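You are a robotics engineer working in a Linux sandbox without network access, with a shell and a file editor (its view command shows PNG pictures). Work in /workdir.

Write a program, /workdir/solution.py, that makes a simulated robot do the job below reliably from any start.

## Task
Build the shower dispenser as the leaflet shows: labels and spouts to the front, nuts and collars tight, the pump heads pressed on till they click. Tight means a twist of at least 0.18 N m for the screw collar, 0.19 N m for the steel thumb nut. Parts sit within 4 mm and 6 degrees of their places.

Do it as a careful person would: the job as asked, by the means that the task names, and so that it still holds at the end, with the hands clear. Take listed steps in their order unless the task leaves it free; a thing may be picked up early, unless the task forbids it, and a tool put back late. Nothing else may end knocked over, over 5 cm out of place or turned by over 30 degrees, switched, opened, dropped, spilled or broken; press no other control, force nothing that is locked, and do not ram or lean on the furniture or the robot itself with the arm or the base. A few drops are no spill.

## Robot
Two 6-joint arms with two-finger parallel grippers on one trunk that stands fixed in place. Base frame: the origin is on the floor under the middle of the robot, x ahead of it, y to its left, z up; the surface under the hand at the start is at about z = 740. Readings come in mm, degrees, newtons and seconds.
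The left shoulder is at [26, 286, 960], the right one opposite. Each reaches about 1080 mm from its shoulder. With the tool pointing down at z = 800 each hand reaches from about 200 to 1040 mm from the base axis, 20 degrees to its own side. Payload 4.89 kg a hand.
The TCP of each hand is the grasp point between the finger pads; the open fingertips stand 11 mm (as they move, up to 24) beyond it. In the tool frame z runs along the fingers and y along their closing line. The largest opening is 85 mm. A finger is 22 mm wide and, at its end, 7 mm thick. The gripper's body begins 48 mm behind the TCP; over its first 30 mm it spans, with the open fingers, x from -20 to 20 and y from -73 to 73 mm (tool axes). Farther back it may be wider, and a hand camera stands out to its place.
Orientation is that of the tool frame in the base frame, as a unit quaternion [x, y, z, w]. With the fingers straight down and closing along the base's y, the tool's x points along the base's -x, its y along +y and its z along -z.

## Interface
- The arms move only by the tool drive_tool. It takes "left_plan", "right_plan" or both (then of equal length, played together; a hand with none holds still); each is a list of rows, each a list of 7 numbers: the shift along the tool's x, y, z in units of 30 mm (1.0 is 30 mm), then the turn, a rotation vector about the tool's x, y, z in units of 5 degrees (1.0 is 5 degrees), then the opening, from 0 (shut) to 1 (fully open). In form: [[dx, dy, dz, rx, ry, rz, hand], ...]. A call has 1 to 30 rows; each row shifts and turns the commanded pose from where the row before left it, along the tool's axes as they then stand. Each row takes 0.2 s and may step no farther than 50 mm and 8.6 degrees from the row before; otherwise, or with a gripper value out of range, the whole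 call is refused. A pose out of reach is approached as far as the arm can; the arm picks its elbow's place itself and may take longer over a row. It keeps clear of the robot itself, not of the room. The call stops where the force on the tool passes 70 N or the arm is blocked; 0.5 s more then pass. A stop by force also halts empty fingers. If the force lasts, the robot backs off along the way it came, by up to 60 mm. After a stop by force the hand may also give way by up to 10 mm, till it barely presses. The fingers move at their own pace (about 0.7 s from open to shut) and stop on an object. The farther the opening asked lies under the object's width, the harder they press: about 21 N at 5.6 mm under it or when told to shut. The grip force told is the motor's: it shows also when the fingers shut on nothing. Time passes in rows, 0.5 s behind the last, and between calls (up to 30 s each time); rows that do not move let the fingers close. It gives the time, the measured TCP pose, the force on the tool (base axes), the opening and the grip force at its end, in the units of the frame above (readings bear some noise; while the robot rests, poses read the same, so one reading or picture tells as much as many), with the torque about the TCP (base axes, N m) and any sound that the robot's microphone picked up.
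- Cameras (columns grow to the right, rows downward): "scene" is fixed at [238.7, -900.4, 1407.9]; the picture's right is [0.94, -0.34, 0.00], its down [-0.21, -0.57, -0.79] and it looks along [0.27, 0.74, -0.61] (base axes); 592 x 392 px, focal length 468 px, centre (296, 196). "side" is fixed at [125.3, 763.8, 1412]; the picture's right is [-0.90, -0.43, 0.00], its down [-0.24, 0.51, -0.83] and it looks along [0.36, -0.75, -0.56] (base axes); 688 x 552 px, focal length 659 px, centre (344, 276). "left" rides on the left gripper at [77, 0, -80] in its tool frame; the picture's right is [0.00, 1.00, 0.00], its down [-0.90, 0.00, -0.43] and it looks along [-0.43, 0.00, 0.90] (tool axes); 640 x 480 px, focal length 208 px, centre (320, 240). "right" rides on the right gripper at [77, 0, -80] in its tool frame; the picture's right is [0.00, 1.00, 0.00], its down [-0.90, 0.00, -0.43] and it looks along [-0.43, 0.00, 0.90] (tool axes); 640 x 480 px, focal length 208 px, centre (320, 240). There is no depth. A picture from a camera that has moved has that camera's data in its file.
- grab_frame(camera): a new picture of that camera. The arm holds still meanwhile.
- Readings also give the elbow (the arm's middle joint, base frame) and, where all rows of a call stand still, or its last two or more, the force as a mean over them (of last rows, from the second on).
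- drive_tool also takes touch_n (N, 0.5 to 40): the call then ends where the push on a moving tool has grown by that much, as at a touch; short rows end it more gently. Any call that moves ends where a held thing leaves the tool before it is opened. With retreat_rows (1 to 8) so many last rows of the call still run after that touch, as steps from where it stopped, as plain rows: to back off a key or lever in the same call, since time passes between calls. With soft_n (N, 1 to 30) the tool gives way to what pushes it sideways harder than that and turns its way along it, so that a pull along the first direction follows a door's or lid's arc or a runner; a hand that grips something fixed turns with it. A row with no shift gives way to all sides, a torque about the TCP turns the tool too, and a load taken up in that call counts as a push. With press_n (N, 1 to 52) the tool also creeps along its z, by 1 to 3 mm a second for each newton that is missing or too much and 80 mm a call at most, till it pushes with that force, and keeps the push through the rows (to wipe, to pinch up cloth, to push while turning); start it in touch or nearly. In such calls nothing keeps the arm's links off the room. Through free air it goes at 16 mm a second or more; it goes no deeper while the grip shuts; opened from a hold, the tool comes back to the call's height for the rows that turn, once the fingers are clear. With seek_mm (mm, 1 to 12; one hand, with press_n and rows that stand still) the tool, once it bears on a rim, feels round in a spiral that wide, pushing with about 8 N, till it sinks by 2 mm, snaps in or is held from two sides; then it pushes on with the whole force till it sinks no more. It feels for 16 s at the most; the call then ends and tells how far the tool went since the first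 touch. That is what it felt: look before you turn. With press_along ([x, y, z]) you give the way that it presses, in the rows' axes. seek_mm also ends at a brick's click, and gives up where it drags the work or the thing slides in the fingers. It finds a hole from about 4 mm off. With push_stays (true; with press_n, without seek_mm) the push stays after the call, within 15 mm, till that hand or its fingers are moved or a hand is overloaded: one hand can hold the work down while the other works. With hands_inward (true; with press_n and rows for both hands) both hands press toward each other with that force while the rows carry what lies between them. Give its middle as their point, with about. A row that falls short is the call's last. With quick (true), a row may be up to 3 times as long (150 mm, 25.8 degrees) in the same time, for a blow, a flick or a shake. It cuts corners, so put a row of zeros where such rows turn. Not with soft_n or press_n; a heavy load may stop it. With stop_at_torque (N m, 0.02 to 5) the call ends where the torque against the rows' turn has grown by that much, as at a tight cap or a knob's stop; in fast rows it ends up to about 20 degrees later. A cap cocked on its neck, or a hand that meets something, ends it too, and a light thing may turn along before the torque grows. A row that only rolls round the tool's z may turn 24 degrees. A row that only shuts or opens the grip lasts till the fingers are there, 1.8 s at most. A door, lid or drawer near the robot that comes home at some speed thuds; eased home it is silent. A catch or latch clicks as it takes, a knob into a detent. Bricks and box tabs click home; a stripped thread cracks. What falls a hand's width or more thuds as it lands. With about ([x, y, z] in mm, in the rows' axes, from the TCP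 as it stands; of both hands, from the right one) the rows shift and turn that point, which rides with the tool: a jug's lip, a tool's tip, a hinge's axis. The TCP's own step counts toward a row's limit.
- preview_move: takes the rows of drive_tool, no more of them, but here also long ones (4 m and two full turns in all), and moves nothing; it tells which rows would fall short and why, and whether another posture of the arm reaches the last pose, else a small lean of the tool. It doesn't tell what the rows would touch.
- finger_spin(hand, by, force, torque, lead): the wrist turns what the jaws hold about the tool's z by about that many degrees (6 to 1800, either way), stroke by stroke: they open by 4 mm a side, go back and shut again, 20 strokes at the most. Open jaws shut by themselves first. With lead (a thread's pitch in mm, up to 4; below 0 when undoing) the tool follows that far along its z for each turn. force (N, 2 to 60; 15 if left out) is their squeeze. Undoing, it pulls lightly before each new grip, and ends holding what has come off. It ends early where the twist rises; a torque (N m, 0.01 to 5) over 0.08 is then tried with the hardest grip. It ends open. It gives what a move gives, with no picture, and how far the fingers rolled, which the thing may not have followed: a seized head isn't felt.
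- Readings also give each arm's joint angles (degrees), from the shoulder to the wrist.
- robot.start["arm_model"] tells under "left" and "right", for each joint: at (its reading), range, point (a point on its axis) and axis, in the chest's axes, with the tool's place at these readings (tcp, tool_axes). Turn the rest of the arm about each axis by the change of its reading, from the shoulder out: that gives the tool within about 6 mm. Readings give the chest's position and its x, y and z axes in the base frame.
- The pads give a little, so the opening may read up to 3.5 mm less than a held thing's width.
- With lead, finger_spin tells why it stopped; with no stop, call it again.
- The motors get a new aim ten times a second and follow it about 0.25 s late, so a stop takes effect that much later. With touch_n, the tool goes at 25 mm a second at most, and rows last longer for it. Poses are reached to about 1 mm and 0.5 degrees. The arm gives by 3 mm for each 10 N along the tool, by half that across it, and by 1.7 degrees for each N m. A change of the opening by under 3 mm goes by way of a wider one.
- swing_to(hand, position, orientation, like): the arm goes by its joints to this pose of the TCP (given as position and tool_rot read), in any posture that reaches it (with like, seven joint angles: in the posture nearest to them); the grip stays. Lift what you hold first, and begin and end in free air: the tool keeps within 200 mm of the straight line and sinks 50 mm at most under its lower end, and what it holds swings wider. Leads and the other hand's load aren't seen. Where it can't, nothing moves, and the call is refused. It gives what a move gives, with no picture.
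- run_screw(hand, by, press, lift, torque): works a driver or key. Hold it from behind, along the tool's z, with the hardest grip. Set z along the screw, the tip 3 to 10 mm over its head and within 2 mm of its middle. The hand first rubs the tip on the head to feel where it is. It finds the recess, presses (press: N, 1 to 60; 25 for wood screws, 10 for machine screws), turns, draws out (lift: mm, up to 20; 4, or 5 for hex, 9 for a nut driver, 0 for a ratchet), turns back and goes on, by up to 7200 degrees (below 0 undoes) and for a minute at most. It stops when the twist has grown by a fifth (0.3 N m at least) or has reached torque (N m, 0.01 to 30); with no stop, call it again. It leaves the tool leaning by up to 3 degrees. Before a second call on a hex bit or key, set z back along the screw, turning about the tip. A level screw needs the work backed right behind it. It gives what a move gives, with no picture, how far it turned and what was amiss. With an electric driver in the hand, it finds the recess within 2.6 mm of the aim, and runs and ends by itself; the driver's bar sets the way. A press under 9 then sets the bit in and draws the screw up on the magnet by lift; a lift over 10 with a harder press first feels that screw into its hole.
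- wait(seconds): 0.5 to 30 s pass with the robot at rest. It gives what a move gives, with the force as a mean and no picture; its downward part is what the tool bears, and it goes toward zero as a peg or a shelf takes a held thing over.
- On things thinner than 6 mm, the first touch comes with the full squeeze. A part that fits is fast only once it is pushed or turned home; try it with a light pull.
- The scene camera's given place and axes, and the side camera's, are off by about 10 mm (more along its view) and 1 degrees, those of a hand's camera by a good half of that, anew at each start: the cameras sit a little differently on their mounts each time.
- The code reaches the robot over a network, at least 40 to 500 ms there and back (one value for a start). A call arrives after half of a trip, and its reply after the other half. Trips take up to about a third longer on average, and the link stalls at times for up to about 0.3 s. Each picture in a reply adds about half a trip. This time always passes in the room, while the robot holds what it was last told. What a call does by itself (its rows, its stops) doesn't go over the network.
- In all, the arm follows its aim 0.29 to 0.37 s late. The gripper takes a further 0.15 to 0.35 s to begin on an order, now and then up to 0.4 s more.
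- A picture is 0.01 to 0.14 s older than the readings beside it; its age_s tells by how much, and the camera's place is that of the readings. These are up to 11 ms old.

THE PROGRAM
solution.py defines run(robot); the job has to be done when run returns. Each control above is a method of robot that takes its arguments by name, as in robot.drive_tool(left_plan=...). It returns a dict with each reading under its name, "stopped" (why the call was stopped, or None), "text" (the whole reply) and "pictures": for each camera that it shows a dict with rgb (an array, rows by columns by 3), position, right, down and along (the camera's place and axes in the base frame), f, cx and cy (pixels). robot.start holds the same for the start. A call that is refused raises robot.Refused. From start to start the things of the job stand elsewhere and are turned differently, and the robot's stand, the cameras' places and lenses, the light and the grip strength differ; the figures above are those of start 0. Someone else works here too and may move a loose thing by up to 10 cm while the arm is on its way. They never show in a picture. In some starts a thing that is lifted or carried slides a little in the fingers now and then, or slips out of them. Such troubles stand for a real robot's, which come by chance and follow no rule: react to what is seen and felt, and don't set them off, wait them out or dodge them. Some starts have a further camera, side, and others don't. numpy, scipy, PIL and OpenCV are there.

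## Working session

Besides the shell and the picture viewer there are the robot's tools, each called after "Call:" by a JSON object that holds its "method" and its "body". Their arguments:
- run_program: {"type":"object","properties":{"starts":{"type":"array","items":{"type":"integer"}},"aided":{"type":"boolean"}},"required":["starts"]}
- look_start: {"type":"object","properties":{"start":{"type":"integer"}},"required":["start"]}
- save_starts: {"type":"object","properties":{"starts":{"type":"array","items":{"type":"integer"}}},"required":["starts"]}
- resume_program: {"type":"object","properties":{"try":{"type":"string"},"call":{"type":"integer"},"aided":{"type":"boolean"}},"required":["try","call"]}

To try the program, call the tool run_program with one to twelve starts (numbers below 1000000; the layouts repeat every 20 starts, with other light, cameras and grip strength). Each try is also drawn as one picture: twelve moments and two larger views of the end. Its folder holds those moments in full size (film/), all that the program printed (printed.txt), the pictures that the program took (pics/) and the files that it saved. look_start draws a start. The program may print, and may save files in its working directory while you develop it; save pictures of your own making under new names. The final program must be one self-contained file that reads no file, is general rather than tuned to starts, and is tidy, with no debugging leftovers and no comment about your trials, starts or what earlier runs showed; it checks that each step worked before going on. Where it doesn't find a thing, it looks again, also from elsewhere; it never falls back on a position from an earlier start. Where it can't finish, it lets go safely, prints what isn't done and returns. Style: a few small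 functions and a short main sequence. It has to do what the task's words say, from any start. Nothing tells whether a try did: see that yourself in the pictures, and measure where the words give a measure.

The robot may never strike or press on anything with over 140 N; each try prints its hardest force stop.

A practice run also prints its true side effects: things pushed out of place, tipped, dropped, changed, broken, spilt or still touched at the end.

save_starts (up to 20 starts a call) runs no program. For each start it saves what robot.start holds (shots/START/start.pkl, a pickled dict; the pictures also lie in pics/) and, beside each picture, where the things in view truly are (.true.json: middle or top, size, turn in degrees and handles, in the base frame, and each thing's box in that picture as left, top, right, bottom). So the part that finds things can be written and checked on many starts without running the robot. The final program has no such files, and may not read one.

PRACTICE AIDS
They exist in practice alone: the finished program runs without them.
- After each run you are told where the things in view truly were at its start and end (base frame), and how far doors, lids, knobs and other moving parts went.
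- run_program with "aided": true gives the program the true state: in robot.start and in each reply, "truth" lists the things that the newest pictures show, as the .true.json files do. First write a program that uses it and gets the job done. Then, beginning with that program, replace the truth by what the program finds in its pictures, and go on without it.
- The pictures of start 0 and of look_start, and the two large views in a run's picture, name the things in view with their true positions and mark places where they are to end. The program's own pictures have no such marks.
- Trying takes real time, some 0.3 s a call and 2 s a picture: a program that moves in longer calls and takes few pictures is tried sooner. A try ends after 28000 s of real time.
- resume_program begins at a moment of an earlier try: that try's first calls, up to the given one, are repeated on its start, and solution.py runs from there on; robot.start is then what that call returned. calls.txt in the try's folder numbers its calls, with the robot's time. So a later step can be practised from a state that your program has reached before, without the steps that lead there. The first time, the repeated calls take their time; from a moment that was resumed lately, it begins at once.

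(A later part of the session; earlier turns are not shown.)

```bash
cd /workdir; sed -n '318,380p' runs/035_start222/log.txt | cut -c1-260; for r in 220 221 223 224 226 228 229 236 255; do echo == $r; awk '/ASKEW/{f=1} f' runs/035_start$r/log.txt | grep -E "ASKEW|confirm|PRINT" | cut -c1-160; done
```

```text
[1376 #639] regard head slid 0.0 sc 0 q 0.81 w 24.0 in hand [0.4, 0.0, -0.3] lean x0.2 y0.3 turn -59.5 (598.7,-137.1,920.2 y-101.2 t0.0) err[0.2, 0.2, -0.1] Tyaw -101.0 Ttilt 0
[1379 #643] regard head slid 0.0 sc 0 q 0.78 w 24.0 in hand [0.4, 0.0, -0.3] lean x0.2 y0.3 turn -59.5 (598.5,-137.2,895.6 y-101.2 t0.0) err[0.0, 0.1, 0.2] Tyaw -101.0 Ttilt 0
[1381 #644]     l  {'touch_n': 5} [598.0, -137.0, 912.6] F [-0.6, 0.1, -0.6] w 24.0 stopped in row 5 (left hand): TOUCH
[1381 #644] offer head rests 5.3 off 0.1
[1384 #646] grasp left (0.0,0.0,26.6 y-59.5 t180.0) w24 hand (598.2,-137.1,912.6 y-160.9 t180.0) twist -125
[1386 #648] spot head r12 True sc 0.67 q 0.75 (597.4,-137.5,886.0 y-101.1 t0.0) err[-1.1, -0.3, -0.4] Tyaw -101.0 Ttilt 0
[1389 #650]     l  {'touch_n': 8} [597.1, -139.3, 913.9] F [-0.3, -1.0, 0.2] w 44.5 
[1395 #655]     l  {'touch_n': 19} [598.0, -137.2, 907.8] F [-2.6, -2.9, 14.2] w 24.2 heard: snap
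[1402 #659] spot_assembly r8 True sc 0.49 q 0.54 (613.4,-60.3,740.0 y-101.3 t0.0) err[-0.6, 0.3, -0.2] Tyaw -101.0 Ttilt 0
[1402 #659] spot head r6 True sc 0.54 q 0.76 (598.1,-136.8,881.0 y-101.3 t0.0) err[-0.4, 0.5, -0.4] Tyaw -101.0 Ttilt 0
[1402 #659] confirm head True sc 0.54 q 0.76 err[-0.4, 0.5, -0.4] Tyaw -101.0 Ttilt 0 yaw -101.3
[1402 #659] ASKEW (0.0, 141) -25
[1402 #659] grasp left (0.0,0.0,26.6 y75.0 t180.0) w24 hand (613.4,-60.3,907.6 y-26.3 t180.0) twist 4
[1405 #661] spot head r12 True sc 0.61 q 0.7 (614.0,-61.2,881.0 y-101.0 t0.0) err[0.5, 0.0, -0.4] Tyaw -101.0 Ttilt 0
[1408 #663]     l  {'touch_n': 8} [614.8, -61.2, 908.8] F [-0.3, 0.1, 0.1] w 44.4 
[1413 #667]     l  {'stop_at_torque': 0.2} [613.8, -61.1, 908.1] F [-0.3, -0.1, 2.2] w 24.4 
[1416 #669] point_spout 
[1425 #674] spot_assembly r8 True sc 0.53 q 0.61 (614.0,-61.0,740.0 y-101.4 t0.0) err[-0.0, -0.4, -0.2] Tyaw -101.0 Ttilt 0
[1425 #674] spot head r6 True sc 0.61 q 0.87 (613.4,-61.7,881.0 y-126.9 t0.0) err[0.0, -0.7, -0.4] Tyaw -126.0 Ttilt 0
[1425 #674] confirm head True sc 0.61 q 0.87 err[0.0, -0.7, -0.4] Tyaw -126.0 Ttilt 0 yaw -126.9
[1425 #674] grasp left (0.0,0.0,26.6 y90.0 t180.0) w24 hand (613.4,-61.7,907.6 y-36.9 t180.0) twist -6
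[1435 #679] spot head r12 True sc 0.5 q 0.54 (613.6,-61.1,881.0 y-112.5 t0.0) err[-1.2, -2.6, -0.4] Tyaw -126.0 Ttilt 0
[1440 #682]     l  {'touch_n': 8} [614.0, -62.6, 907.9] F [0.2, -0.2, 0.0] w 44.4 
[1444 #686]     l  {'stop_at_torque': 0.2} [613.9, -60.4, 908.3] F [0.2, -0.5, 0.0] w 24.4 
[1458 #695] spot_assembly r8 True sc 0.51 q 0.63 (614.0,-61.1,740.0 y-101.5 t0.0) err[-0.1, -0.5, -0.2] Tyaw -101.0 Ttilt 0
[1458 #695] spot head r6 True sc 0.62 q 0.82 (613.4,-61.9,881.0 y-116.5 t0.0) err[-0.1, -0.6, -0.4] Tyaw -115.0 Ttilt 0
[1458 #695] confirm head True sc 0.62 q 0.82 err[-0.1, -0.6, -0.4] Tyaw -115.0 Ttilt 0 yaw -116.5
[1458 #695] grasp left (0.0,0.0,26.6 y90.0 t180.0) w24 hand (613.4,-61.9,907.6 y-26.5 t180.0) twist 4
[1470 #702] spot head r12 True sc 0.5 q 0.61 (613.6,-61.1,881.0 y-100.4 t0.0) err[-0.9, -3.0, -0.4] Tyaw -115.0 Ttilt 0
[1474 #704]     l  {'touch_n': 8} [614.4, -60.9, 909.3] F [-0.2, 0.2, -0.1] w 44.5 
[1482 #712]     l  {'stop_at_torque': 0.2} [614.1, -61.4, 908.7] F [0.0, -0.5, 0.4] w 24.6 
[1495 #720] spot_assembly r8 True sc 0.51 q 0.62 (614.2,-61.2,740.0 y-101.4 t0.0) err[0.1, -0.6, -0.2] Tyaw -101.0 Ttilt 0
[1495 #720] spot head r6 True sc 0.6 q 0.86 (614.0,-62.0,881.0 y-117.0 t0.0) err[0.6, -0.7, -0.4] Tyaw -116.0 Ttilt 0
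[1495 #720] confirm head True sc 0.6 q 0.86 err[0.6, -0.7, -0.4] Tyaw -116.0 Ttilt 0 yaw -117.0
[1495 #720] grasp left (0.0,0.0,26.6 y90.0 t180.0) w24 hand (614.0,-62.0,907.6 y-27.0 t180.0) twist 4
[1506 #726] spot head r12 True sc 0.5 q 0.58 (613.6,-61.1,881.0 y-101.9 t0.0) err[-0.8, -2.7, -0.4] Tyaw -116.0 Ttilt 0
[1510 #728]     l  {'touch_n': 8} [614.4, -61.1, 908.6] F [0.1, 0.4, -0.6] w 44.5 
[1514 #732]     l  {'stop_at_torque': 0.2} [613.4, -60.7, 907.5] F [0.0, 0.1, 0.1] w 24.1 
[1526 #739] spot_assembly r8 True sc 0.51 q 0.64 (614.1,-61.0,740.0 y-101.5 t0.0) err[0.0, -0.4, -0.2] Tyaw -101.0 Ttilt 0
[1526 #739] spot head r6 True sc 0.66 q 0.82 (614.0,-61.8,881.0 y-116.7 t0.0) err[0.6, -0.5, -0.4] Tyaw -116.0 Ttilt 0
[1526 #739] confirm head True sc 0.66 q 0.82 err[0.6, -0.5, -0.4] Tyaw -116.0 Ttilt 0 yaw -116.7
[1526 #739] grasp left (0.0,0.0,26.6 y90.0 t180.0) w24 hand (614.0,-61.8,907.6 y-26.7 t180.0) twist 4
[1538 #744] spot head r12 True sc 0.48 q 0.53 (613.6,-61.0,881.0 y-101.1 t0.0) err[-0.8, -2.7, -0.4] Tyaw -116.0 Ttilt 0
[1543 #747]     l  {'touch_n': 8} [613.1, -61.4, 908.2] F [-0.3, 0.3, -0.1] w 44.4 
[1547 #751]     l  {'stop_at_torque': 0.2} [614.4, -60.7, 908.2] F [-1.1, -0.4, 3.2] w 24.5 
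[1550 #753] PRINT A spout is not seen to point to the front.
[1550 #753] point_spout 
[1562 #759] spot_assembly r8 True sc 0.51 q 0.71 (614.0,-61.0,740.0 y-101.3 t0.0) err[-0.1, -0.4, -0.2] Tyaw -101.0 Ttilt 0
[1562 #759] spot head r6 True sc 0.68 q 0.81 (598.4,-137.9,881.0 y-102.7 t0.0) err[-0.0, -0.3, -0.4] Tyaw -101.0 Ttilt 0
[1562 #759] confirm head True sc 0.68 q 0.81 err[-0.0, -0.3, -0.4] Tyaw -101.0 Ttilt 0 yaw -102.7
[1562 #759] point_spout 
[1572 #764] spot_assembly r8 True sc 0.5 q 0.53 (613.8,-61.0,740.0 y-101.3 t0.0) err[-0.2, -0.4, -0.2] Tyaw -101.0 Ttilt 0
[1572 #764] spot head r6 True sc 0.7 q 0.73 (628.9,15.5,881.0 y-101.5 t0.0) err[0.4, -0.1, -0.4] Tyaw -101.0 Ttilt 0
[1572 #764] confirm head True sc 0.7 q 0.73 err[0.4, -0.1, -0.4] Tyaw -101.0 Ttilt 0 yaw -101.5
[1572 #764] PRINT The dispenser is built.
[1580 #768] cpu 56.819887762
== 220
[1464 #676] ASKEW (-78.0, 141) -7
[1490 #693] confirm head True sc 0.69 q 0.82 err[-0.1, -0.3, -0.4] Tyaw -100.0 Ttilt 0 yaw -100.2
[1492 #695] confirm head True sc 0.66 q 0.77 err[0.5, 0.0, -0.4] Tyaw -101.0 Ttilt 0 yaw -100.9
[1505 #701] confirm head True sc 0.64 q 0.87 err[-0.6, 0.4, -0.4] Tyaw -108.0 Ttilt 0 yaw -107.8
[1520 #713] confirm head True sc 0.63 q 0.87 err[0.3, -0.0, -0.4] Tyaw -101.0 Ttilt 0 yaw -101.1
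[1520 #713] PRINT The dispenser is built.
== 221
[1701 #730] ASKEW (-78.0, 141) -50
[1733 #748] confirm head True sc 0.45 q 0.75 err[-1.1, 0.9, -0.4] Tyaw 54.0 Ttilt 0 yaw 53.9
[1775 #770] confirm head True sc 0.63 q 0.79 err[0.1, -0.7, -0.4] Tyaw 102.0 Ttilt 1 yaw 103.0
[1791 #777] confirm head True sc 0.63 q 0.83 err[0.0, 0.4, -0.4] Tyaw 104.0 Ttilt 0 yaw 103.9
[1793 #779] confirm head True sc 0.67 q 0.7 err[-0.8, 0.4, -0.4] Tyaw 104.0 Ttilt 0 yaw 104.0
[1793 #779] PRINT The dispenser is built.
== 223
[1412 #694] ASKEW (0.0, 141) -75
[1445 #713] confirm head True sc 0.68 q 0.75 err[-0.1, -0.7, -0.4] Tyaw -83.0 Ttilt 0 yaw -84.6
[1446 #715] confirm head True sc 0.49 q 0.87 err[0.7, -0.0, -0.4] Tyaw -158.0 Ttilt 1 yaw -156.5
[1481 #735] confirm head True sc 0.74 q 0.85 err[0.8, 0.4, -0.4] Tyaw -84.0 Ttilt 1 yaw -84.2
[1491 #740] confirm head True sc 0.67 q 0.73 err[0.8, 0.2, -0.4] Tyaw -83.0 Ttilt 0 yaw -82.9
[1491 #740] PRINT The dispenser is built.
== 224
[1497 #666] ASKEW (78.0, 141) 50
[1517 #680] confirm head True sc 0.75 q 0.63 err[-0.7, 0.1, -0.4] Tyaw 80.0 Ttilt 1 yaw 80.8
[1521 #683] confirm head True sc 0.54 q 0.7 err[-0.4, 0.5, -0.4] Tyaw 132.0 Ttilt 1 yaw 130.8
[1539 #696] confirm head True sc 0.69 q 0.9 err[-0.1, 0.0, -0.4] Tyaw 81.0 Ttilt 1 yaw 81.3
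[1541 #698] confirm head True sc 0.69 q 0.89 err[0.2, -0.7, -0.4] Tyaw 81.0 Ttilt 0 yaw 81.6
[1541 #698] PRINT The dispenser is built.
== 226
[1419 #669] ASKEW (78.0, 141) -25
[1454 #687] confirm head True sc 0.66 q 0.88 err[-0.1, -0.2, -0.4] Tyaw 86.0 Ttilt 0 yaw 86.3
[1465 #693] confirm head True sc 0.69 q 0.85 err[0.0, -0.7, -0.4] Tyaw 87.0 Ttilt 0 yaw 88.1
[1467 #695] confirm head True sc 0.53 q 0.89 err[-0.1, 0.2, -0.4] Tyaw 62.0 Ttilt 0 yaw 61.6
[1484 #709] confirm head True sc 0.64 q 0.85 err[-0.8, 0.7, -0.4] Tyaw 87.0 Ttilt 0 yaw 85.2
[1484 #709] PRINT The dispenser is built.
== 228
[1354 #675] ASKEW (0.0, 141) -7
[1369 #687] confirm head True sc 0.75 q 0.72 err[-0.7, 1.3, -0.4] Tyaw -83.0 Ttilt 0 yaw -81.9
[1372 #689] confirm head True sc 0.65 q 0.86 err[0.3, 0.4, -0.4] Tyaw -90.0 Ttilt 0 yaw -90.6
[1404 #708] confirm head True sc 0.72 q 0.84 err[0.3, 0.0, -0.4] Tyaw -83.0 Ttilt 0 yaw -83.7
[1417 #714] confirm head True sc 0.7 q 0.75 err[0.2, -0.1, -0.4] Tyaw -82.0 Ttilt 0 yaw -82.7
[1417 #714] PRINT The dispenser is built.
== 229
[1540 #758] ASKEW (0.0, 141) -7
[1563 #774] confirm head True sc 0.7 q 0.78 err[0.6, -0.3, -0.4] Tyaw -87.0 Ttilt 0 yaw -86.5
[1574 #779] confirm head True sc 0.66 q 0.88 err[-0.5, 0.4, -0.4] Tyaw -87.0 Ttilt 0 yaw -86.8
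[1585 #785] confirm head True sc 0.61 q 0.81 err[-0.3, -0.7, -0.4] Tyaw -93.0 Ttilt 0 yaw -94.0
[1600 #797] confirm head True sc 0.68 q 0.85 err[-0.2, -0.6, -0.4] Tyaw -87.0 Ttilt 0 yaw -87.5
[1600 #797] PRINT The dispenser is built.
== 236
[1414 #644] ASKEW (-78.0, 141) -120
[1437 #658] confirm head True sc 0.56 q 0.66 err[-0.9, -0.7, -0.4] Tyaw 163.0 Ttilt 1 yaw 162.8
[1457 #671] confirm head True sc 0.64 q 0.75 err[-0.3, 0.5, -0.4] Tyaw -78.0 Ttilt 1 yaw -77.8
[1460 #673] confirm head True sc 0.64 q 0.66 err[0.0, 1.2, -0.4] Tyaw -77.0 Ttilt 0 yaw -75.5
[1472 #678] confirm head True sc 0.59 q 0.78 err[-0.4, 0.6, -0.4] Tyaw -77.0 Ttilt 0 yaw -77.1
[1472 #678] PRINT The dispenser is built.
== 255
[1753 #905] ASKEW (0.0, 141) 12
[1786 #925] confirm head True sc 0.62 q 0.72 err[-0.8, -0.4, -0.4] Tyaw 96.0 Ttilt 0 yaw 95.7
[1797 #932] confirm head True sc 0.51 q 0.66 err[-1.4, -0.7, -0.4] Tyaw 107.0 Ttilt 1 yaw 106.3
[1815 #946] confirm head True sc 0.55 q 0.66 err[-1.1, -0.5, -0.4] Tyaw 96.0 Ttilt 1 yaw 96.2
[1817 #948] confirm head True sc 0.64 q 0.68 err[-0.8, -1.0, -0.4] Tyaw 96.0 Ttilt 1 yaw 95.7
[1817 #948] PRINT The dispenser is built.
```

```bash
cd /workdir; cat src/a_shapes.py src/b_vision.py
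```

```text
"""Builds the shower dispenser: bottles, lock bar, thumb nuts, pumps, collars, pump heads.

Everything is found with the two hand cameras, by fitting the parts' known shapes to the
edges in the pictures. Units: mm, degrees, N, N m. A pose is a 4 x 4 matrix in the base frame.
"""
from collections import namedtuple
from contextlib import suppress
from functools import lru_cache
from itertools import chain, islice, product, takewhile
from operator import itemgetter

import cv2
import numpy as np
from scipy.optimize import least_squares
from scipy.spatial.transform import Rotation

TABLE = 740.0


# ---------------------------------------------------------------- poses

def frame(x=0.0, y=0.0, z=0.0, yaw=0.0):
    return nudge([x, y, z, 0, 0, yaw])


def nudge(step):
    """The pose made of a shift and a rotation vector."""
    pose = np.eye(4)
    pose[:3, :3] = Rotation.from_rotvec(step[3:], degrees=True).as_matrix()
    pose[:3, 3] = step[:3]
    return pose


def apply(pose, points):
    return np.asarray(points, float) @ pose[:3, :3].T + pose[:3, 3]


def yaw_of(pose):
    return np.degrees(np.arctan2(-pose[0, 1], pose[1, 1]))


def tilt_of(pose):
    return np.degrees(np.arccos(np.clip(pose[2, 2], -1, 1)))


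def wrap(angle, period=360):
    return (angle + period / 2) % period - period / 2


def apart(a, b):
    """The level distance between two poses."""
    return np.linalg.norm(a[:2, 3] - b[:2, 3])


def alike(a, b):
    """Whether two poses are much the same: within 25 mm and 35 degrees."""
    return apart(a, b) < 25 and np.trace(a[:3, :3].T @ b[:3, :3]) > 1 + 2 * np.cos(np.radians(35))


def raised(pose, height):
    return frame(z=height) @ pose


def upright(pose, z):
    return frame(*pose[:2, 3], z, yaw_of(pose))


inv = np.linalg.inv


# ---------------------------------------------------------------- shapes
# An edge is a list of samples, each a point and a second one a little farther along it.
# A part's frame has its origin in the middle of its foot; its front looks along -y.

def line(a, b, pitch=6.0):
    a, b = np.array(a, float), np.array(b, float)
    length = np.linalg.norm(b - a)
    count = max(2, round(length / pitch))
    points = a + (b - a) * np.linspace(0, 1, count + 2)[1:-1, None]
    return np.stack([points, points + (b - a) / length * 0.1], 1)


def ring(radius, z, x=0.0):
    angles = np.linspace(0, 2 * np.pi, int(10 + 1.5 * radius), endpoint=False)[:, None] + [0, 0.01]
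    return np.stack([x + radius * np.cos(angles), radius * np.sin(angles), z + 0 * angles], -1)


def rect(x0, x1, y0, y1, z, pitch=6.0):
    corners = [(x0, y0, z), (x1, y0, z), (x1, y1, z), (x0, y1, z)]
    return np.vstack([line(corners[i - 1], corners[i], pitch) for i in range(4)])


def uprights(xs, ys, z0, z1):
    return np.vstack([line((x, y, z0), (x, y, z1), 8) for x in xs for y in ys])


def block(x0, x1, y0, y1, z0, z1, corner=0.0):
    return [(x0 + x1) / 2, (y0 + y1) / 2, (z0 + z1) / 2, (x1 - x0) / 2, (y1 - y0) / 2, (z1 - z0) / 2, corner]


def rod(radius, z0, z1, x=0.0):
    return block(x - radius, x + radius, -radius, radius, z0, z1, radius)


def gap(points, solids):
    """How far the points lie outside these blocks and rods."""
    out = abs(points - solids[..., :3]) - solids[..., 3:6]
    flat, high = out[..., :2] + solids[..., 6:], out[..., 2]
    flat = np.linalg.norm(np.maximum(flat, 0), axis=-1) + np.minimum(flat.max(-1), 0) - solids[..., 6]
    return np.hypot(np.maximum(flat, 0), np.maximum(high, 0)) + np.minimum(np.maximum(flat, high), 0)


class Shape:
    """marks: level edges to search for; edges: further ones to fit; face: points of known
    colour; blocks: upright blocks and rods; flanks: rods whose outline is fitted too;
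    period: the turn after which it looks the same, 0 for a round part."""

    def __init__(self, marks, blocks, face=(), edges=(), flanks=(), period=0):
        self.marks, self.edges = (np.vstack([np.empty((0, 2, 3)), *lines]) for lines in (marks, edges))
        self.blocks, self.flanks = np.reshape(blocks, (-1, 7)), np.reshape(flanks, (-1, 7))
        self.solids = np.vstack([self.blocks, self.flanks])
        self.face, self.period = np.reshape(face, (-1, 3)).astype(float), period
        self.radius = np.linalg.norm(self.marks[:, 0, :2], axis=1).max(initial=0)
        low, high = (self.solids[:, :3] - self.solids[:, 3:6]).min(0), (self.solids[:, :3] + self.solids[:, 3:6]).max(0)
        self.centre, self.half, self.height = (low + high) / 2, (high - low) / 2, high[2]
        self.points = np.vstack([self.outline(eye)[:, 0] for eye in 1e4 * np.eye(3)[:2]])

    def outline(self, eye):
        """All edge samples as seen from eye."""
        edges = [self.marks, self.edges]
        for x, y, z, radius, _, half, _ in self.flanks:
            toward = np.arctan2(eye[1] - y, eye[0] - x)
            spread = np.arccos(radius / max(radius, np.hypot(eye[0] - x, eye[1] - y)))
            for angle in (toward - spread, toward + spread):
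                foot = np.array([x + radius * np.cos(angle), y + radius * np.sin(angle), z])
                edges.append(line(foot - [0, 0, half], foot + [0, 0, half], max(3.0, half / 5)))
        return np.vstack(edges)

    def distance(self, points):
        return gap(points[..., None, :], self.solids).min(-1)

    def hides(self, points, eye):
        """Which points lie behind a solid, as seen from eye."""
        rays = (eye - points) / np.linalg.norm(eye - points, axis=1, keepdims=True) + 1e-9
        middle, half = self.solids[:, None, :3], self.solids[:, None, 3:6]
        walls = (np.stack([middle - half, middle + half]) - points) / rays
        enter, leave = np.maximum(walls.min(0).max(-1), 1.5), walls.max(0).min(-1)
        solid, point = crossed = np.nonzero(enter < leave)
        probes = points[point] + rays[point] * np.linspace(enter[crossed], leave[crossed], 7)[..., None]
        return np.isin(np.arange(len(points)), point[gap(probes, self.solids[solid]).min(0) < -0.3])

    def laid(self, turn):
        """The pose in which it lies on the origin, turned by this rotation vector."""
        pose = nudge([0, 0, 0, *turn]) @ frame(z=-self.height / 2)
        return raised(pose, -apply(pose, self.points)[:, 2].min() if np.any(turn) else self.height / 2)

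    def tumbled(self, tilt):
        """What shows of it from above when it is laid over by tilt about its y."""
        pose = self.laid([0, tilt, 0])
        eye = apply(inv(pose), [0, 0, 1e4])
        edges = self.outline(eye)
        marks = apply(pose, edges[~self.hides(edges[:, 0], eye)])
        ways = marks[:, 1] - marks[:, 0]
        marks = marks[abs(ways[:, 2]) < 0.8 * np.linalg.norm(ways, axis=1)]
        spine = np.outer(np.linspace(0.3, 0.7, 5), [0, 0, self.height])
        face = apply(pose, spine if 30 < abs(tilt) < 150 else self.face)
        for _ in range(3):
            face[:, 2] -= self.distance(apply(inv(pose), face))
        for points in (marks, face):
            points[..., 2] = 2 * np.round(points[..., 2] / 2)
        return Shape([marks], self.solids, face, period=360 if tilt % 180 else self.period)


def dots(radius, z):
    return ring(radius, z)[::2, 0]


POCKETS, STUDS = (-78.0, 0.0, 78.0), (-137.0, 137.0)
SHAPES = {
    'bracket': Shape(
        marks=[*(line((x + side, -24, 26), (x + side, 24, 26), 8) for x in POCKETS for side in (-26, 26)),
               *(line((x - 24, -26, 26), (x + 24, -26, 26), 8) for x in POCKETS),
               *(line((x, -32, z), (x, 32, z), 10) for x, z in ((-158, 8), (-112, 26), (112, 26), (158, 8))),
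               line((-158, 32.4, 63), (158, 32.4, 63), 10)],
        edges=[line((-158, -32, 8), (-112, -32, 8)), line((112, -32, 8), (158, -32, 8)),
               line((-112, -32, 26), (112, -32, 26), 12), uprights((-158, 158), (32,), 8, 63)],
        face=[(x, y, 26) for x in (-108, -39, 39, 108) for y in (-20, 0, 20)],
        blocks=[block(-158, 158, -32, 36, 0, 8), block(-158, 158, 32.4, 36, 0, 63),
                *(block(-112, 112, y, y + 6, 0, 26) for y in (-32, 26)),
                *(block(x0, x1, -32, 32, 0, 26) for x0, x1 in ((-112, -104), (-52, -26), (26, 52), (104, 112)))],
        flanks=[rod(radius, z0, z1, x) for x in STUDS for radius, z0, z1 in ((5.8, 8, 93), (2.6, 93, 117.5))],
        period=360),
    'bottle': Shape(
        marks=[ring(8, 112.5), ring(12, 112.5), rect(-24, 24, -24, 24, 84)],
        edges=[rect(-24.3, 24.3, -24.3, 24.3, 0.7), uprights((-23.8, 23.8), (-23.8, 23.8), 4, 81)],
        face=[*dots(10, 112.5), *dots(19, 85)],
        blocks=[block(-25, 25, -25, 25, 0, 85, 4), rod(12, 85, 112.5)], flanks=[rod(12.3, 87, 112)], period=90),
    'bar': Shape(
        marks=[rect(-153, 153, -20, 20, 8, 8), *(ring(14, 8, x) for x in POCKETS), *(ring(3.4, 8, x) for x in STUDS)],
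        edges=[rect(-153, 153, -20, 20, 0, 8)],
        face=[(x, y, 8) for x in (-146, -115, -39, 39, 115, 146) for y in (-12, 12)],
        blocks=[block(-153, 153, -20, 20, 0, 8)], period=180),
    'rest': Shape(marks=[], blocks=[block(-115, 115, -8, 8, 0, 6), *(block(x, x + 10, -28, 28, 0, 12) for x in (-115, 105))]),
    'nut': Shape(
        marks=[ring(12.1, 14), ring(2.9, 14)], edges=[ring(12.3, 5), ring(5.8, 0), ring(2.9, 0)],
        face=dots(7.5, 14), blocks=[], flanks=[rod(12.5, 5, 14), rod(5.8, 0, 5)]),
    'collar': Shape(
        marks=[ring(16.2, 18), ring(6.45, 18)], edges=[ring(16.2, 0), ring(13, 0)],
        face=dots(11.5, 18), blocks=[], flanks=[rod(16.5, 0, 18)]),
    'pump': Shape(
        marks=[ring(11.9, 94), ring(3.3, 121.4)], face=dots(9, 95),
        edges=[ring(2.4, 2.6), ring(7.5, 67.5), ring(6, 95), ring(5.9, 110.5)],
        blocks=[rod(11.8, 93.8, 94.2), rod(3.3, 118, 121.4)],
        flanks=[rod(2.4, 2.6, 62), rod(7.6, 67.5, 93), rod(5.9, 95, 110.5), rod(4.2, 111, 118)]),
    'head': Shape(
        marks=[ring(11.4, 19.3), rect(-3.7, 3.7, -35.5, -13, 17.5, 3)[:-2]],
        edges=[ring(12.1, 0.3), ring(4.3, 0), rect(-3.7, 3.7, -35.5, -13, 13, 3)[:-2]],
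        face=[*dots(7, 19.3), *((0, -y, 17.5) for y in range(15, 35, 2))],
        blocks=[block(-3.7, 3.7, -35.5, 0, 13, 17.5), rod(11.4, 0, 19.3)], flanks=[rod(12.1, 0.3, 18)], period=360),
    'rack': Shape(
        marks=[rect(-95, 95, -21, 21, 101)], face=[(x, y, 101) for x in (-85, -30, 30, 85) for y in (-12, 12)],
        blocks=[block(-97, 97, -21, 21, 93, 101), block(-97, 97, -30, 30, 0, 8),
                block(-97, -88, -25, 25, 0, 93), block(88, 97, -25, 25, 0, 93)], period=180),
    'leaflet': Shape(
        marks=[line((-212, 0, 0), (212, 0, 0), 10)], edges=[line((x, 0, 0), (x, 140, 200), 10) for x in (-212, 212)],
        face=[(x, 14, 20) for x in range(-200, 201, 25)],
        blocks=[block(-212, 212, 0.7 * z, 190, 0, z) for z in (0.2, *range(19, 267, 19))], period=360),
}
# How a part may come to lie when it falls: its tilt, and how high over the table its lowest point then is.
RESTS = {
    'bottle': [*product((0, 35, 70, 90, 105), (0, 12, 26))],
    'bar': [*product((0, 12, 24), (0, 12)), (0, 93), (0, 120)],
    'pump': [*product((70, 84, 95, 115), (0, 18)), (90, 101), (0, 8), (0, 29)],
    'nut': [*product((0, 90, 180), (0, 8, 104)), (37, 0)],
    'collar': [*product((0, 40, 90, 140, 180), (0, 8, 108))],
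    'head': [*product((0, 90, -90, 180), (0, 8, 101)), (125, 0), (-125, 0), (0, 144)],
}


# ---------------------------------------------------------------- pictures

# Against the table's colour: log(red / green), log(blue / green), how far they stray, and the least brightness.
COLOURS = {'orange': (0.86, -1.0, 0.35, 0), 'cream': (0.28, -0.36, 0.09, 0), 'green': (-0.31, -0.61, 0.3, 0),
           'grey': (0.23, -0.23, 0.13, 0), 'light': (0.23, -0.23, 0.13, 70), 'paper': (0.23, -0.23, 0.13, 0),
           'wood': (0.5, -0.6, 0.18, 0)}
TIPS = np.array([0.0, 23.1, 112.1])  # the middle between the open fingertips, in a hand camera's axes


class Thing:
    """place: its x and z on the bracket, once it sits there; origin: where it was last picked up;
    stops: the spots on the table that it has been taken to; misses: the hand poses that have failed to take it."""

    def __init__(self, kind, pose, colour='grey', shape=None):
        self.kind, self.pose, self.colour, self.shape = kind, pose, colour, shape or SHAPES[kind]
        self.place, self.origin, self.stops, self.misses = None, pose, [], []

    @property
    def stands(self):
        return tilt_of(self.pose) < 3

    @property
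    def middle(self):
        return frame(*apply(self.pose, [0, 0, self.shape.height / 2]))

    @property
    def top(self):
        return apply(self.pose, self.shape.points)[:, 2].max()

    def distance(self, points):
        return self.shape.distance(apply(inv(self.pose), points))


def joined(things, origin, view):
    """One thing made of these, each in its place from origin, with the marks that the view shows."""
    marks, blocks, edges, flanks = [], [], [], []
    for thing in things:
        shape, shift = thing.shape, (thing.place[0], 0, thing.place[1])
        shown = view.sees(apply(thing.pose, shape.marks[:, 0]), things)
        marks.append(shape.marks[shown] + shift)
        edges += [shape.marks[~shown] + shift, shape.edges + shift]
        blocks += [*shape.blocks + [*shift, 0, 0, 0, 0]]
        flanks += [*shape.flanks + [*shift, 0, 0, 0, 0]]
    return Thing('assembly', origin, shape=Shape(marks, blocks, edges=edges, flanks=flanks, period=360))


def fingertip(width):
    """How far the fingertips stand beyond the TCP at this opening."""
    return 0.92 * np.sqrt(57.15 ** 2 - (width / 2 - 4.93) ** 2) - 28.6


def finger(width):
    """Corners of the finger on the +y side, from its tip to its knuckle, in the tool frame."""
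    y, z = width / 2, fingertip(width)
    rungs = [(11, y, y + 7.5, z), (11, y, y + 15, z - 18), (14, y, y + 32, z - 42), (20, y, 73, -55)]
    return np.array([[(side * x, across, height) for side in (-1, 1) for across in (inner, outer)]
                     for x, inner, outer, height in rungs])


def place_of(picture):
    return np.vstack([np.column_stack([picture[key] for key in ('right', 'down', 'along', 'position')]), [0, 0, 0, 1]])


class View:
    """A hand camera's picture; mount corrects the camera's given place."""

    def __init__(self, picture, mount):
        self.given = place_of(picture)
        self.focal, self.centre = picture['f'], np.array([picture['cx'], picture['cy']]) - 0.5
        self.remount(mount)
        rgb = picture['rgb'].astype(np.float32) + 2
        blue = rgb[(rgb[..., 2] > 1.28 * rgb[..., 0]) & (rgb[..., 2] > 35)]
        rgb /= np.median(blue if len(blue) > 500 else rgb.reshape(-1, 3), axis=0)
        self.image = cv2.GaussianBlur(100 * np.sqrt(rgb), (0, 0), 0.6)
        self.chroma = 2 * np.log(self.image[..., ::2] / self.image[..., 1:2])
        self.free, self.novel = np.ones((2, *rgb.shape[:2]), np.float32)
        self.free[385:] = 0
        for side in (-1, 1):
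            corners = self.project(apply(picture['tool'], finger(picture['width']) * [1, side, 1]))
            for link in zip(corners, corners[1:]):
                paint(self.free, np.vstack(link), 0)
        self.free = cv2.erode(self.free, np.ones((5, 5)), borderValue=0)

    def remount(self, mount):
        pose = self.given @ frame(*TIPS) @ nudge(mount) @ frame(*-TIPS)
        self.eye, self.to_camera = pose[:3, 3], inv(pose)

    def project(self, points):
        local = apply(self.to_camera, points)
        return local[..., :2] / np.maximum(local[..., 2:], 1.0) * self.focal + self.centre

    def likeness(self, colour):
        *chroma, spread, least = COLOURS[colour]
        tinted = np.exp(-0.5 * ((self.chroma - np.float32(chroma)) ** 2).sum(-1) / spread ** 2)
        return tinted * np.clip((self.image[..., 1] - least) / 12, 0.2, 1) * self.novel

    def discount(self, things):
        """Lets the places where these things show count less in a search."""
        cube = np.array([*product((-1, 1), repeat=3)])
        for thing in things:
            for solid in thing.shape.solids:
                paint(self.novel, self.project(apply(thing.pose, solid[:3] + solid[3:6] * cube)), 0.3)

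    def sees(self, points, things):
        """Which points neither the fingers nor these things hide."""
        seen = sample(self.free, self.project(points)[None])[0] > 0.99
        for thing in things:
            local = inv(thing.pose)
            seen &= ~thing.shape.hides(apply(local, points), apply(local, self.eye))
        return seen

    def match(self, edges, reach):
        """For each edge sample: the strongest edge within reach pixels across it, the way
        across, and whether there is one."""
        ends = self.project(edges)
        at, along = ends[:, 0], ends[:, 1] - ends[:, 0]
        along /= np.linalg.norm(along, axis=1, keepdims=True) + 1e-9
        across = along[:, ::-1] * [-1, 1]
        offsets = np.arange(-reach - 0.5, reach + 0.51, 0.25)
        path = at[:, None] + across[:, None] * offsets[:, None]
        profile = sum(sample(self.image, path + along[:, None] * side, cv2.BORDER_REPLICATE) for side in (-1, 0, 1)) / 3
        slope = np.linalg.norm(profile[:, 4:] - profile[:, :-4], axis=2)
        before, here, after = slope[:, :-2], slope[:, 1:-1], slope[:, 2:]
        peaks = here * (here >= before) * (here > after)
        best = np.arange(len(at)), (peaks * np.exp(-0.5 * (offsets[3:-3] / reach) ** 2)).argmax(1)
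        offset = offsets[3:-3][best[1]] + 0.125 * ((before - after) / (before - 2 * here + after - 1e-6))[best]
        found = peaks[best] > 4
        return at + across * (offset * found)[:, None], across, found


def sample(image, pixels, border=cv2.BORDER_CONSTANT):
    return cv2.remap(image, pixels.astype(np.float32), None, cv2.INTER_LINEAR, borderMode=border)


def paint(image, corners, value):
    cv2.fillConvexPoly(image, cv2.convexHull(corners.round().astype(np.int32)), value)


def scan(thing, views, reach, turn):
    """The poses, level with the thing's and within reach and turn of it, where its marks
    and colour show best in the views; a narrow search favours the thing's own yaw. Yields (score, pose), the best first."""
    shape, around = thing.shape, thing.pose
    cell = (1.0 if shape.radius < 30 else 1.3 if shape.radius < 50 else 2.0) * np.interp(np.max(reach), (8, 50), (0.6, 1.5))
    turn = min(turn, shape.period / 2)
    steps = round(turn * shape.radius / 240)
    half = np.ceil(np.broadcast_to(reach, 2) / cell).astype(int)
    pad = int(shape.radius / cell) + 2
    grid = np.stack(np.meshgrid(*(np.arange(-n - pad, n + pad + 1) * cell for n in half), indexing='ij'), -1)
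    likeness = [view.likeness(thing.colour) for view in views]
    lines, tints = {}, {}
    for z in {*shape.marks[:, 0, 2].round(1), *shape.face[:, 2]}:
        plane = apply(around, np.dstack([grid, np.full(grid.shape[:2], z)]))
        line_sum, tint_sum, weights = 0j, 0.0, 1e-3
        for view, like in zip(views, likeness):
            pixels = view.project(plane)
            weight = sample(view.free, pixels) * (300 / np.linalg.norm(plane - view.eye, axis=2)) ** 4
            flat = cv2.GaussianBlur(sample(view.image, pixels, cv2.BORDER_REPLICATE), (0, 0), 0.6)
            doubled = ((np.gradient(flat, axis=0) + 1j * np.gradient(flat, axis=1)) ** 2).sum(-1)
            line_sum = line_sum - weight * doubled / (abs(doubled) + 20)
            tint_sum, weights = tint_sum + weight * sample(like, pixels), weights + weight
        lines[z], tints[z] = (line_sum / (weights + 0.1)).astype(np.complex64), np.float32(tint_sum / weights)

    def under(layers, point):
        i, j = np.rint(point[:2] / cell).astype(int) + pad
        return layers[point[2].round(1)][i:i + 2 * half[0] + 1, j:j + 2 * half[1] + 1]

    best, best_yaw = np.zeros((2, int(turn // 23) + 1, *(2 * half + 1)), np.float32)
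    for yaw in np.arange(-steps, steps + 1) * turn / max(steps, 1):
        turned, sector = frame(yaw=yaw), int((yaw + turn) // 46)
        marks = apply(turned, shape.marks)
        ways = np.exp(-2j * np.angle((marks[:, 1] - marks[:, 0]) @ [1, 1j, 0])).astype(np.complex64)
        score = sum(under(lines, point) * way for point, way in zip(marks[:, 0], ways)).real / len(ways)
        if np.max(reach) < 20:
            score *= np.interp(abs(yaw), (10, 30), (1, 0.88))
        if len(shape.face):
            score *= sum(under(tints, point) for point in apply(turned, shape.face)) / len(shape.face)
        best_yaw[sector][score > best[sector]] = yaw
        best[sector] = np.maximum(best[sector], score)
    for _ in range(200):
        sector, i, j = peak = np.unravel_index(best.argmax(), best.shape)
        yield float(best[peak]), around @ frame(*((i, j) - half) * cell, 0, best_yaw[peak])
        cv2.circle(best[sector], (int(j), int(i)), int(np.clip(shape.radius, 10, 20) / cell), 0, -1)


ON_TABLE = (10, 10, 0, 0, 0, 20)


def fit(thing, views, others=(), slack=ON_TABLE, about=None, reaches=(3, 2, 1.5, 1.2), mount=None):
    """Moves the thing till its edges lie on those in the views, and tells what share of them
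    does. slack is how far it may shift and turn along the axes of about, its own if left out.
    A mount, if given, is refined in place along with it, by six more figures of slack."""
    start, about = thing.pose, thing.pose if about is None else about
    slack = np.array(slack, float)
    step, loose, given = 0 * slack, slack > 0, np.copy(mount)

    def settle(values):
        step[loose] = values
        thing.pose = about @ nudge(step[:6]) @ inv(about) @ start
        if mount is not None:
            mount[:] = given + step[6:]
            for view in views:
                view.remount(mount)

    def misfit(values):
        settle(values)
        gaps = [((view.project(apply(thing.pose, points)) - at) * across).sum(1) for view, points, at, across in pairs]
        return np.concatenate([*gaps, values / slack[loose]])

    for reach in reaches:
        pairs, total = [], 0
        for view in views:
            edges = thing.shape.outline(apply(inv(thing.pose), view.eye))
            edges = edges[view.sees(apply(thing.pose, edges[:, 0]), [thing, *others])]
            if len(edges):
                at, across, found = view.match(apply(thing.pose, edges), reach)
                pairs.append((view, edges[found, 0], at[found], across[found]))
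                total += len(edges)
        if total < 10:
            return 0.0
        gaps = misfit(least_squares(misfit, step[loose], loss='cauchy', f_scale=max(0.3, reach / 4), max_nfev=12).x)
    return (abs(gaps[:-loose.sum()]) < 0.7).sum() / total


def refit(thing, views, others=(), **options):
    """A fit, tried again from farther off where the first leaves many edges unexplained."""
    start = thing.pose
    best = fit(thing, views, others, **options), thing.pose
    if best[0] < 0.75:
        thing.pose = start
        best = max(best, (fit(thing, views, others, reaches=(6, 4, 2, 1.2), **options), thing.pose), key=itemgetter(0))
    thing.pose = best[1]
    return best[0]


def candidates(like, others, views, reach, turn, count=1, faint=0.15):
    """Up to count things like this one, round its pose; in a wide search, only in places that are not taken.
    Where a thing shows but faintly in the scan, more of its edges have to fit."""
    wide, found = np.max(reach) > 20, []
    share = 0.5 if wide and like.colour in ('grey', 'light') else 0.3
    peaks = takewhile(lambda peak: peak[0] > (0.2 if wide else 0.02), scan(like, views, reach, turn))
    trials = ((score, Thing(like.kind, pose, like.colour, like.shape)) for score, pose in peaks)
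    free = ((score, trial) for score, trial in trials
            if not wide or all(other.distance(trial.middle[:3, 3]) > 2 for other in others + found))
    for score, trial in islice(free, count + 6 * wide):
        nearest = sorted(views, key=lambda view: np.linalg.norm(view.eye - trial.middle[:3, 3]))[:4]
        if refit(trial, nearest, others) > share + 3 * max(0, faint - score):
            found.append(trial)
        if len(found) == count:
            break
    return found


def identify(part, others, views, reach):
    """The part's likeliest pose within reach of where it was, however it lies, and how well that fits the views."""
    def free(points):
        return min(other.distance(points).min() for other in others) > 0.5

    for view in views:
        view.discount(others)
    guesses, best = [], (0.0, part.pose)
    for tilt, height in RESTS[part.kind]:
        shape, lie = part.shape.tumbled(tilt), part.shape.laid([0, tilt, 0])
        like = Thing(part.kind, frame(*part.middle[:2, 3], TABLE + height), part.colour, shape)
        peaks = (peak for peak in scan(like, views, reach, 180) if free(apply(peak[1], shape.face)))
        guesses += [(score * 0.95 ** rank, pose @ lie, apply(inv(lie), shape.face))
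                    for rank, (score, pose) in enumerate(islice(peaks, 8))]
    for _, pose, face in sorted(guesses, key=itemgetter(0))[-45:]:
        trial = Thing(part.kind, pose, part.colour)
        share = refit(trial, views, others, slack=(8, 8, 8, 10, 10, 10), about=trial.middle)
        face = apply(trial.pose, face)
        if free(face):
            novel = np.mean([sample(view.novel, view.project(face)[None]) for view in views])
            best = max(best, (share * (0.75 + 0.25 * novel), trial.pose), key=itemgetter(0))
    return best


def rough_mount(pictures):
    """The camera's shift on its mount, from where its open fingertips show in all pictures."""
    bright = cv2.GaussianBlur(np.max([picture['rgb'].max(2) for picture in pictures], 0), (0, 0), 0.7)
    dark = np.uint8(bright < 0.5 * np.median(bright[200:330, 280:360]))
    _, labels = cv2.connectedComponents(cv2.morphologyEx(dark, cv2.MORPH_OPEN, np.ones((3, 3))))
    hand = np.isin(labels, labels[-1]) & (labels > 0)
    tips = []
    for first in (170, 320):
        rows, columns = np.nonzero(hand[230:, first:first + 150])
        tips.append((first + columns[rows <= rows.min() + 2].mean(), 229.5 + rows.min()))
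    seen = (np.array(tips) + 0.5 - [pictures[0]['cx'], pictures[0]['cy']]) / pictures[0]['f']
    return np.r_[TIPS - np.r_[seen.mean(0), 1] * 91 / (seen[1, 0] - seen[0, 0]), 0, 0, 0]


def print_on(bottle, side, view, others):
    """How strongly the label's lines of print show on this side; None if the view can't tell."""
    across, height = np.meshgrid(np.arange(-13.0, 14), np.arange(76.0, 22, -1))
    points = apply(bottle.pose @ frame(yaw=side), np.dstack([across, 0 * across - 25, height]))
    pixels = view.project(points)
    area = cv2.contourArea(np.float32(pixels[[0, 0, -1, -1], [0, -1, -1, 0]]))
    if area < 350 or not view.sees(points[::7, ::13].reshape(-1, 3), [bottle, *others]).all():
        return None
    profile = sample(view.image, pixels).mean((1, 2))
    bands = sum(weight * np.exp(-0.5 * ((height[:, 0] - z) / 2.5) ** 2) for z, weight in ((69, 0.7), (49, 1), (32, 0.4)))
    terms = np.column_stack([bands, np.vander(np.linspace(-1, 1, len(bands)), 5)])
    return abs(np.linalg.lstsq(terms, profile, rcond=None)[0][0]) / profile.mean()
```

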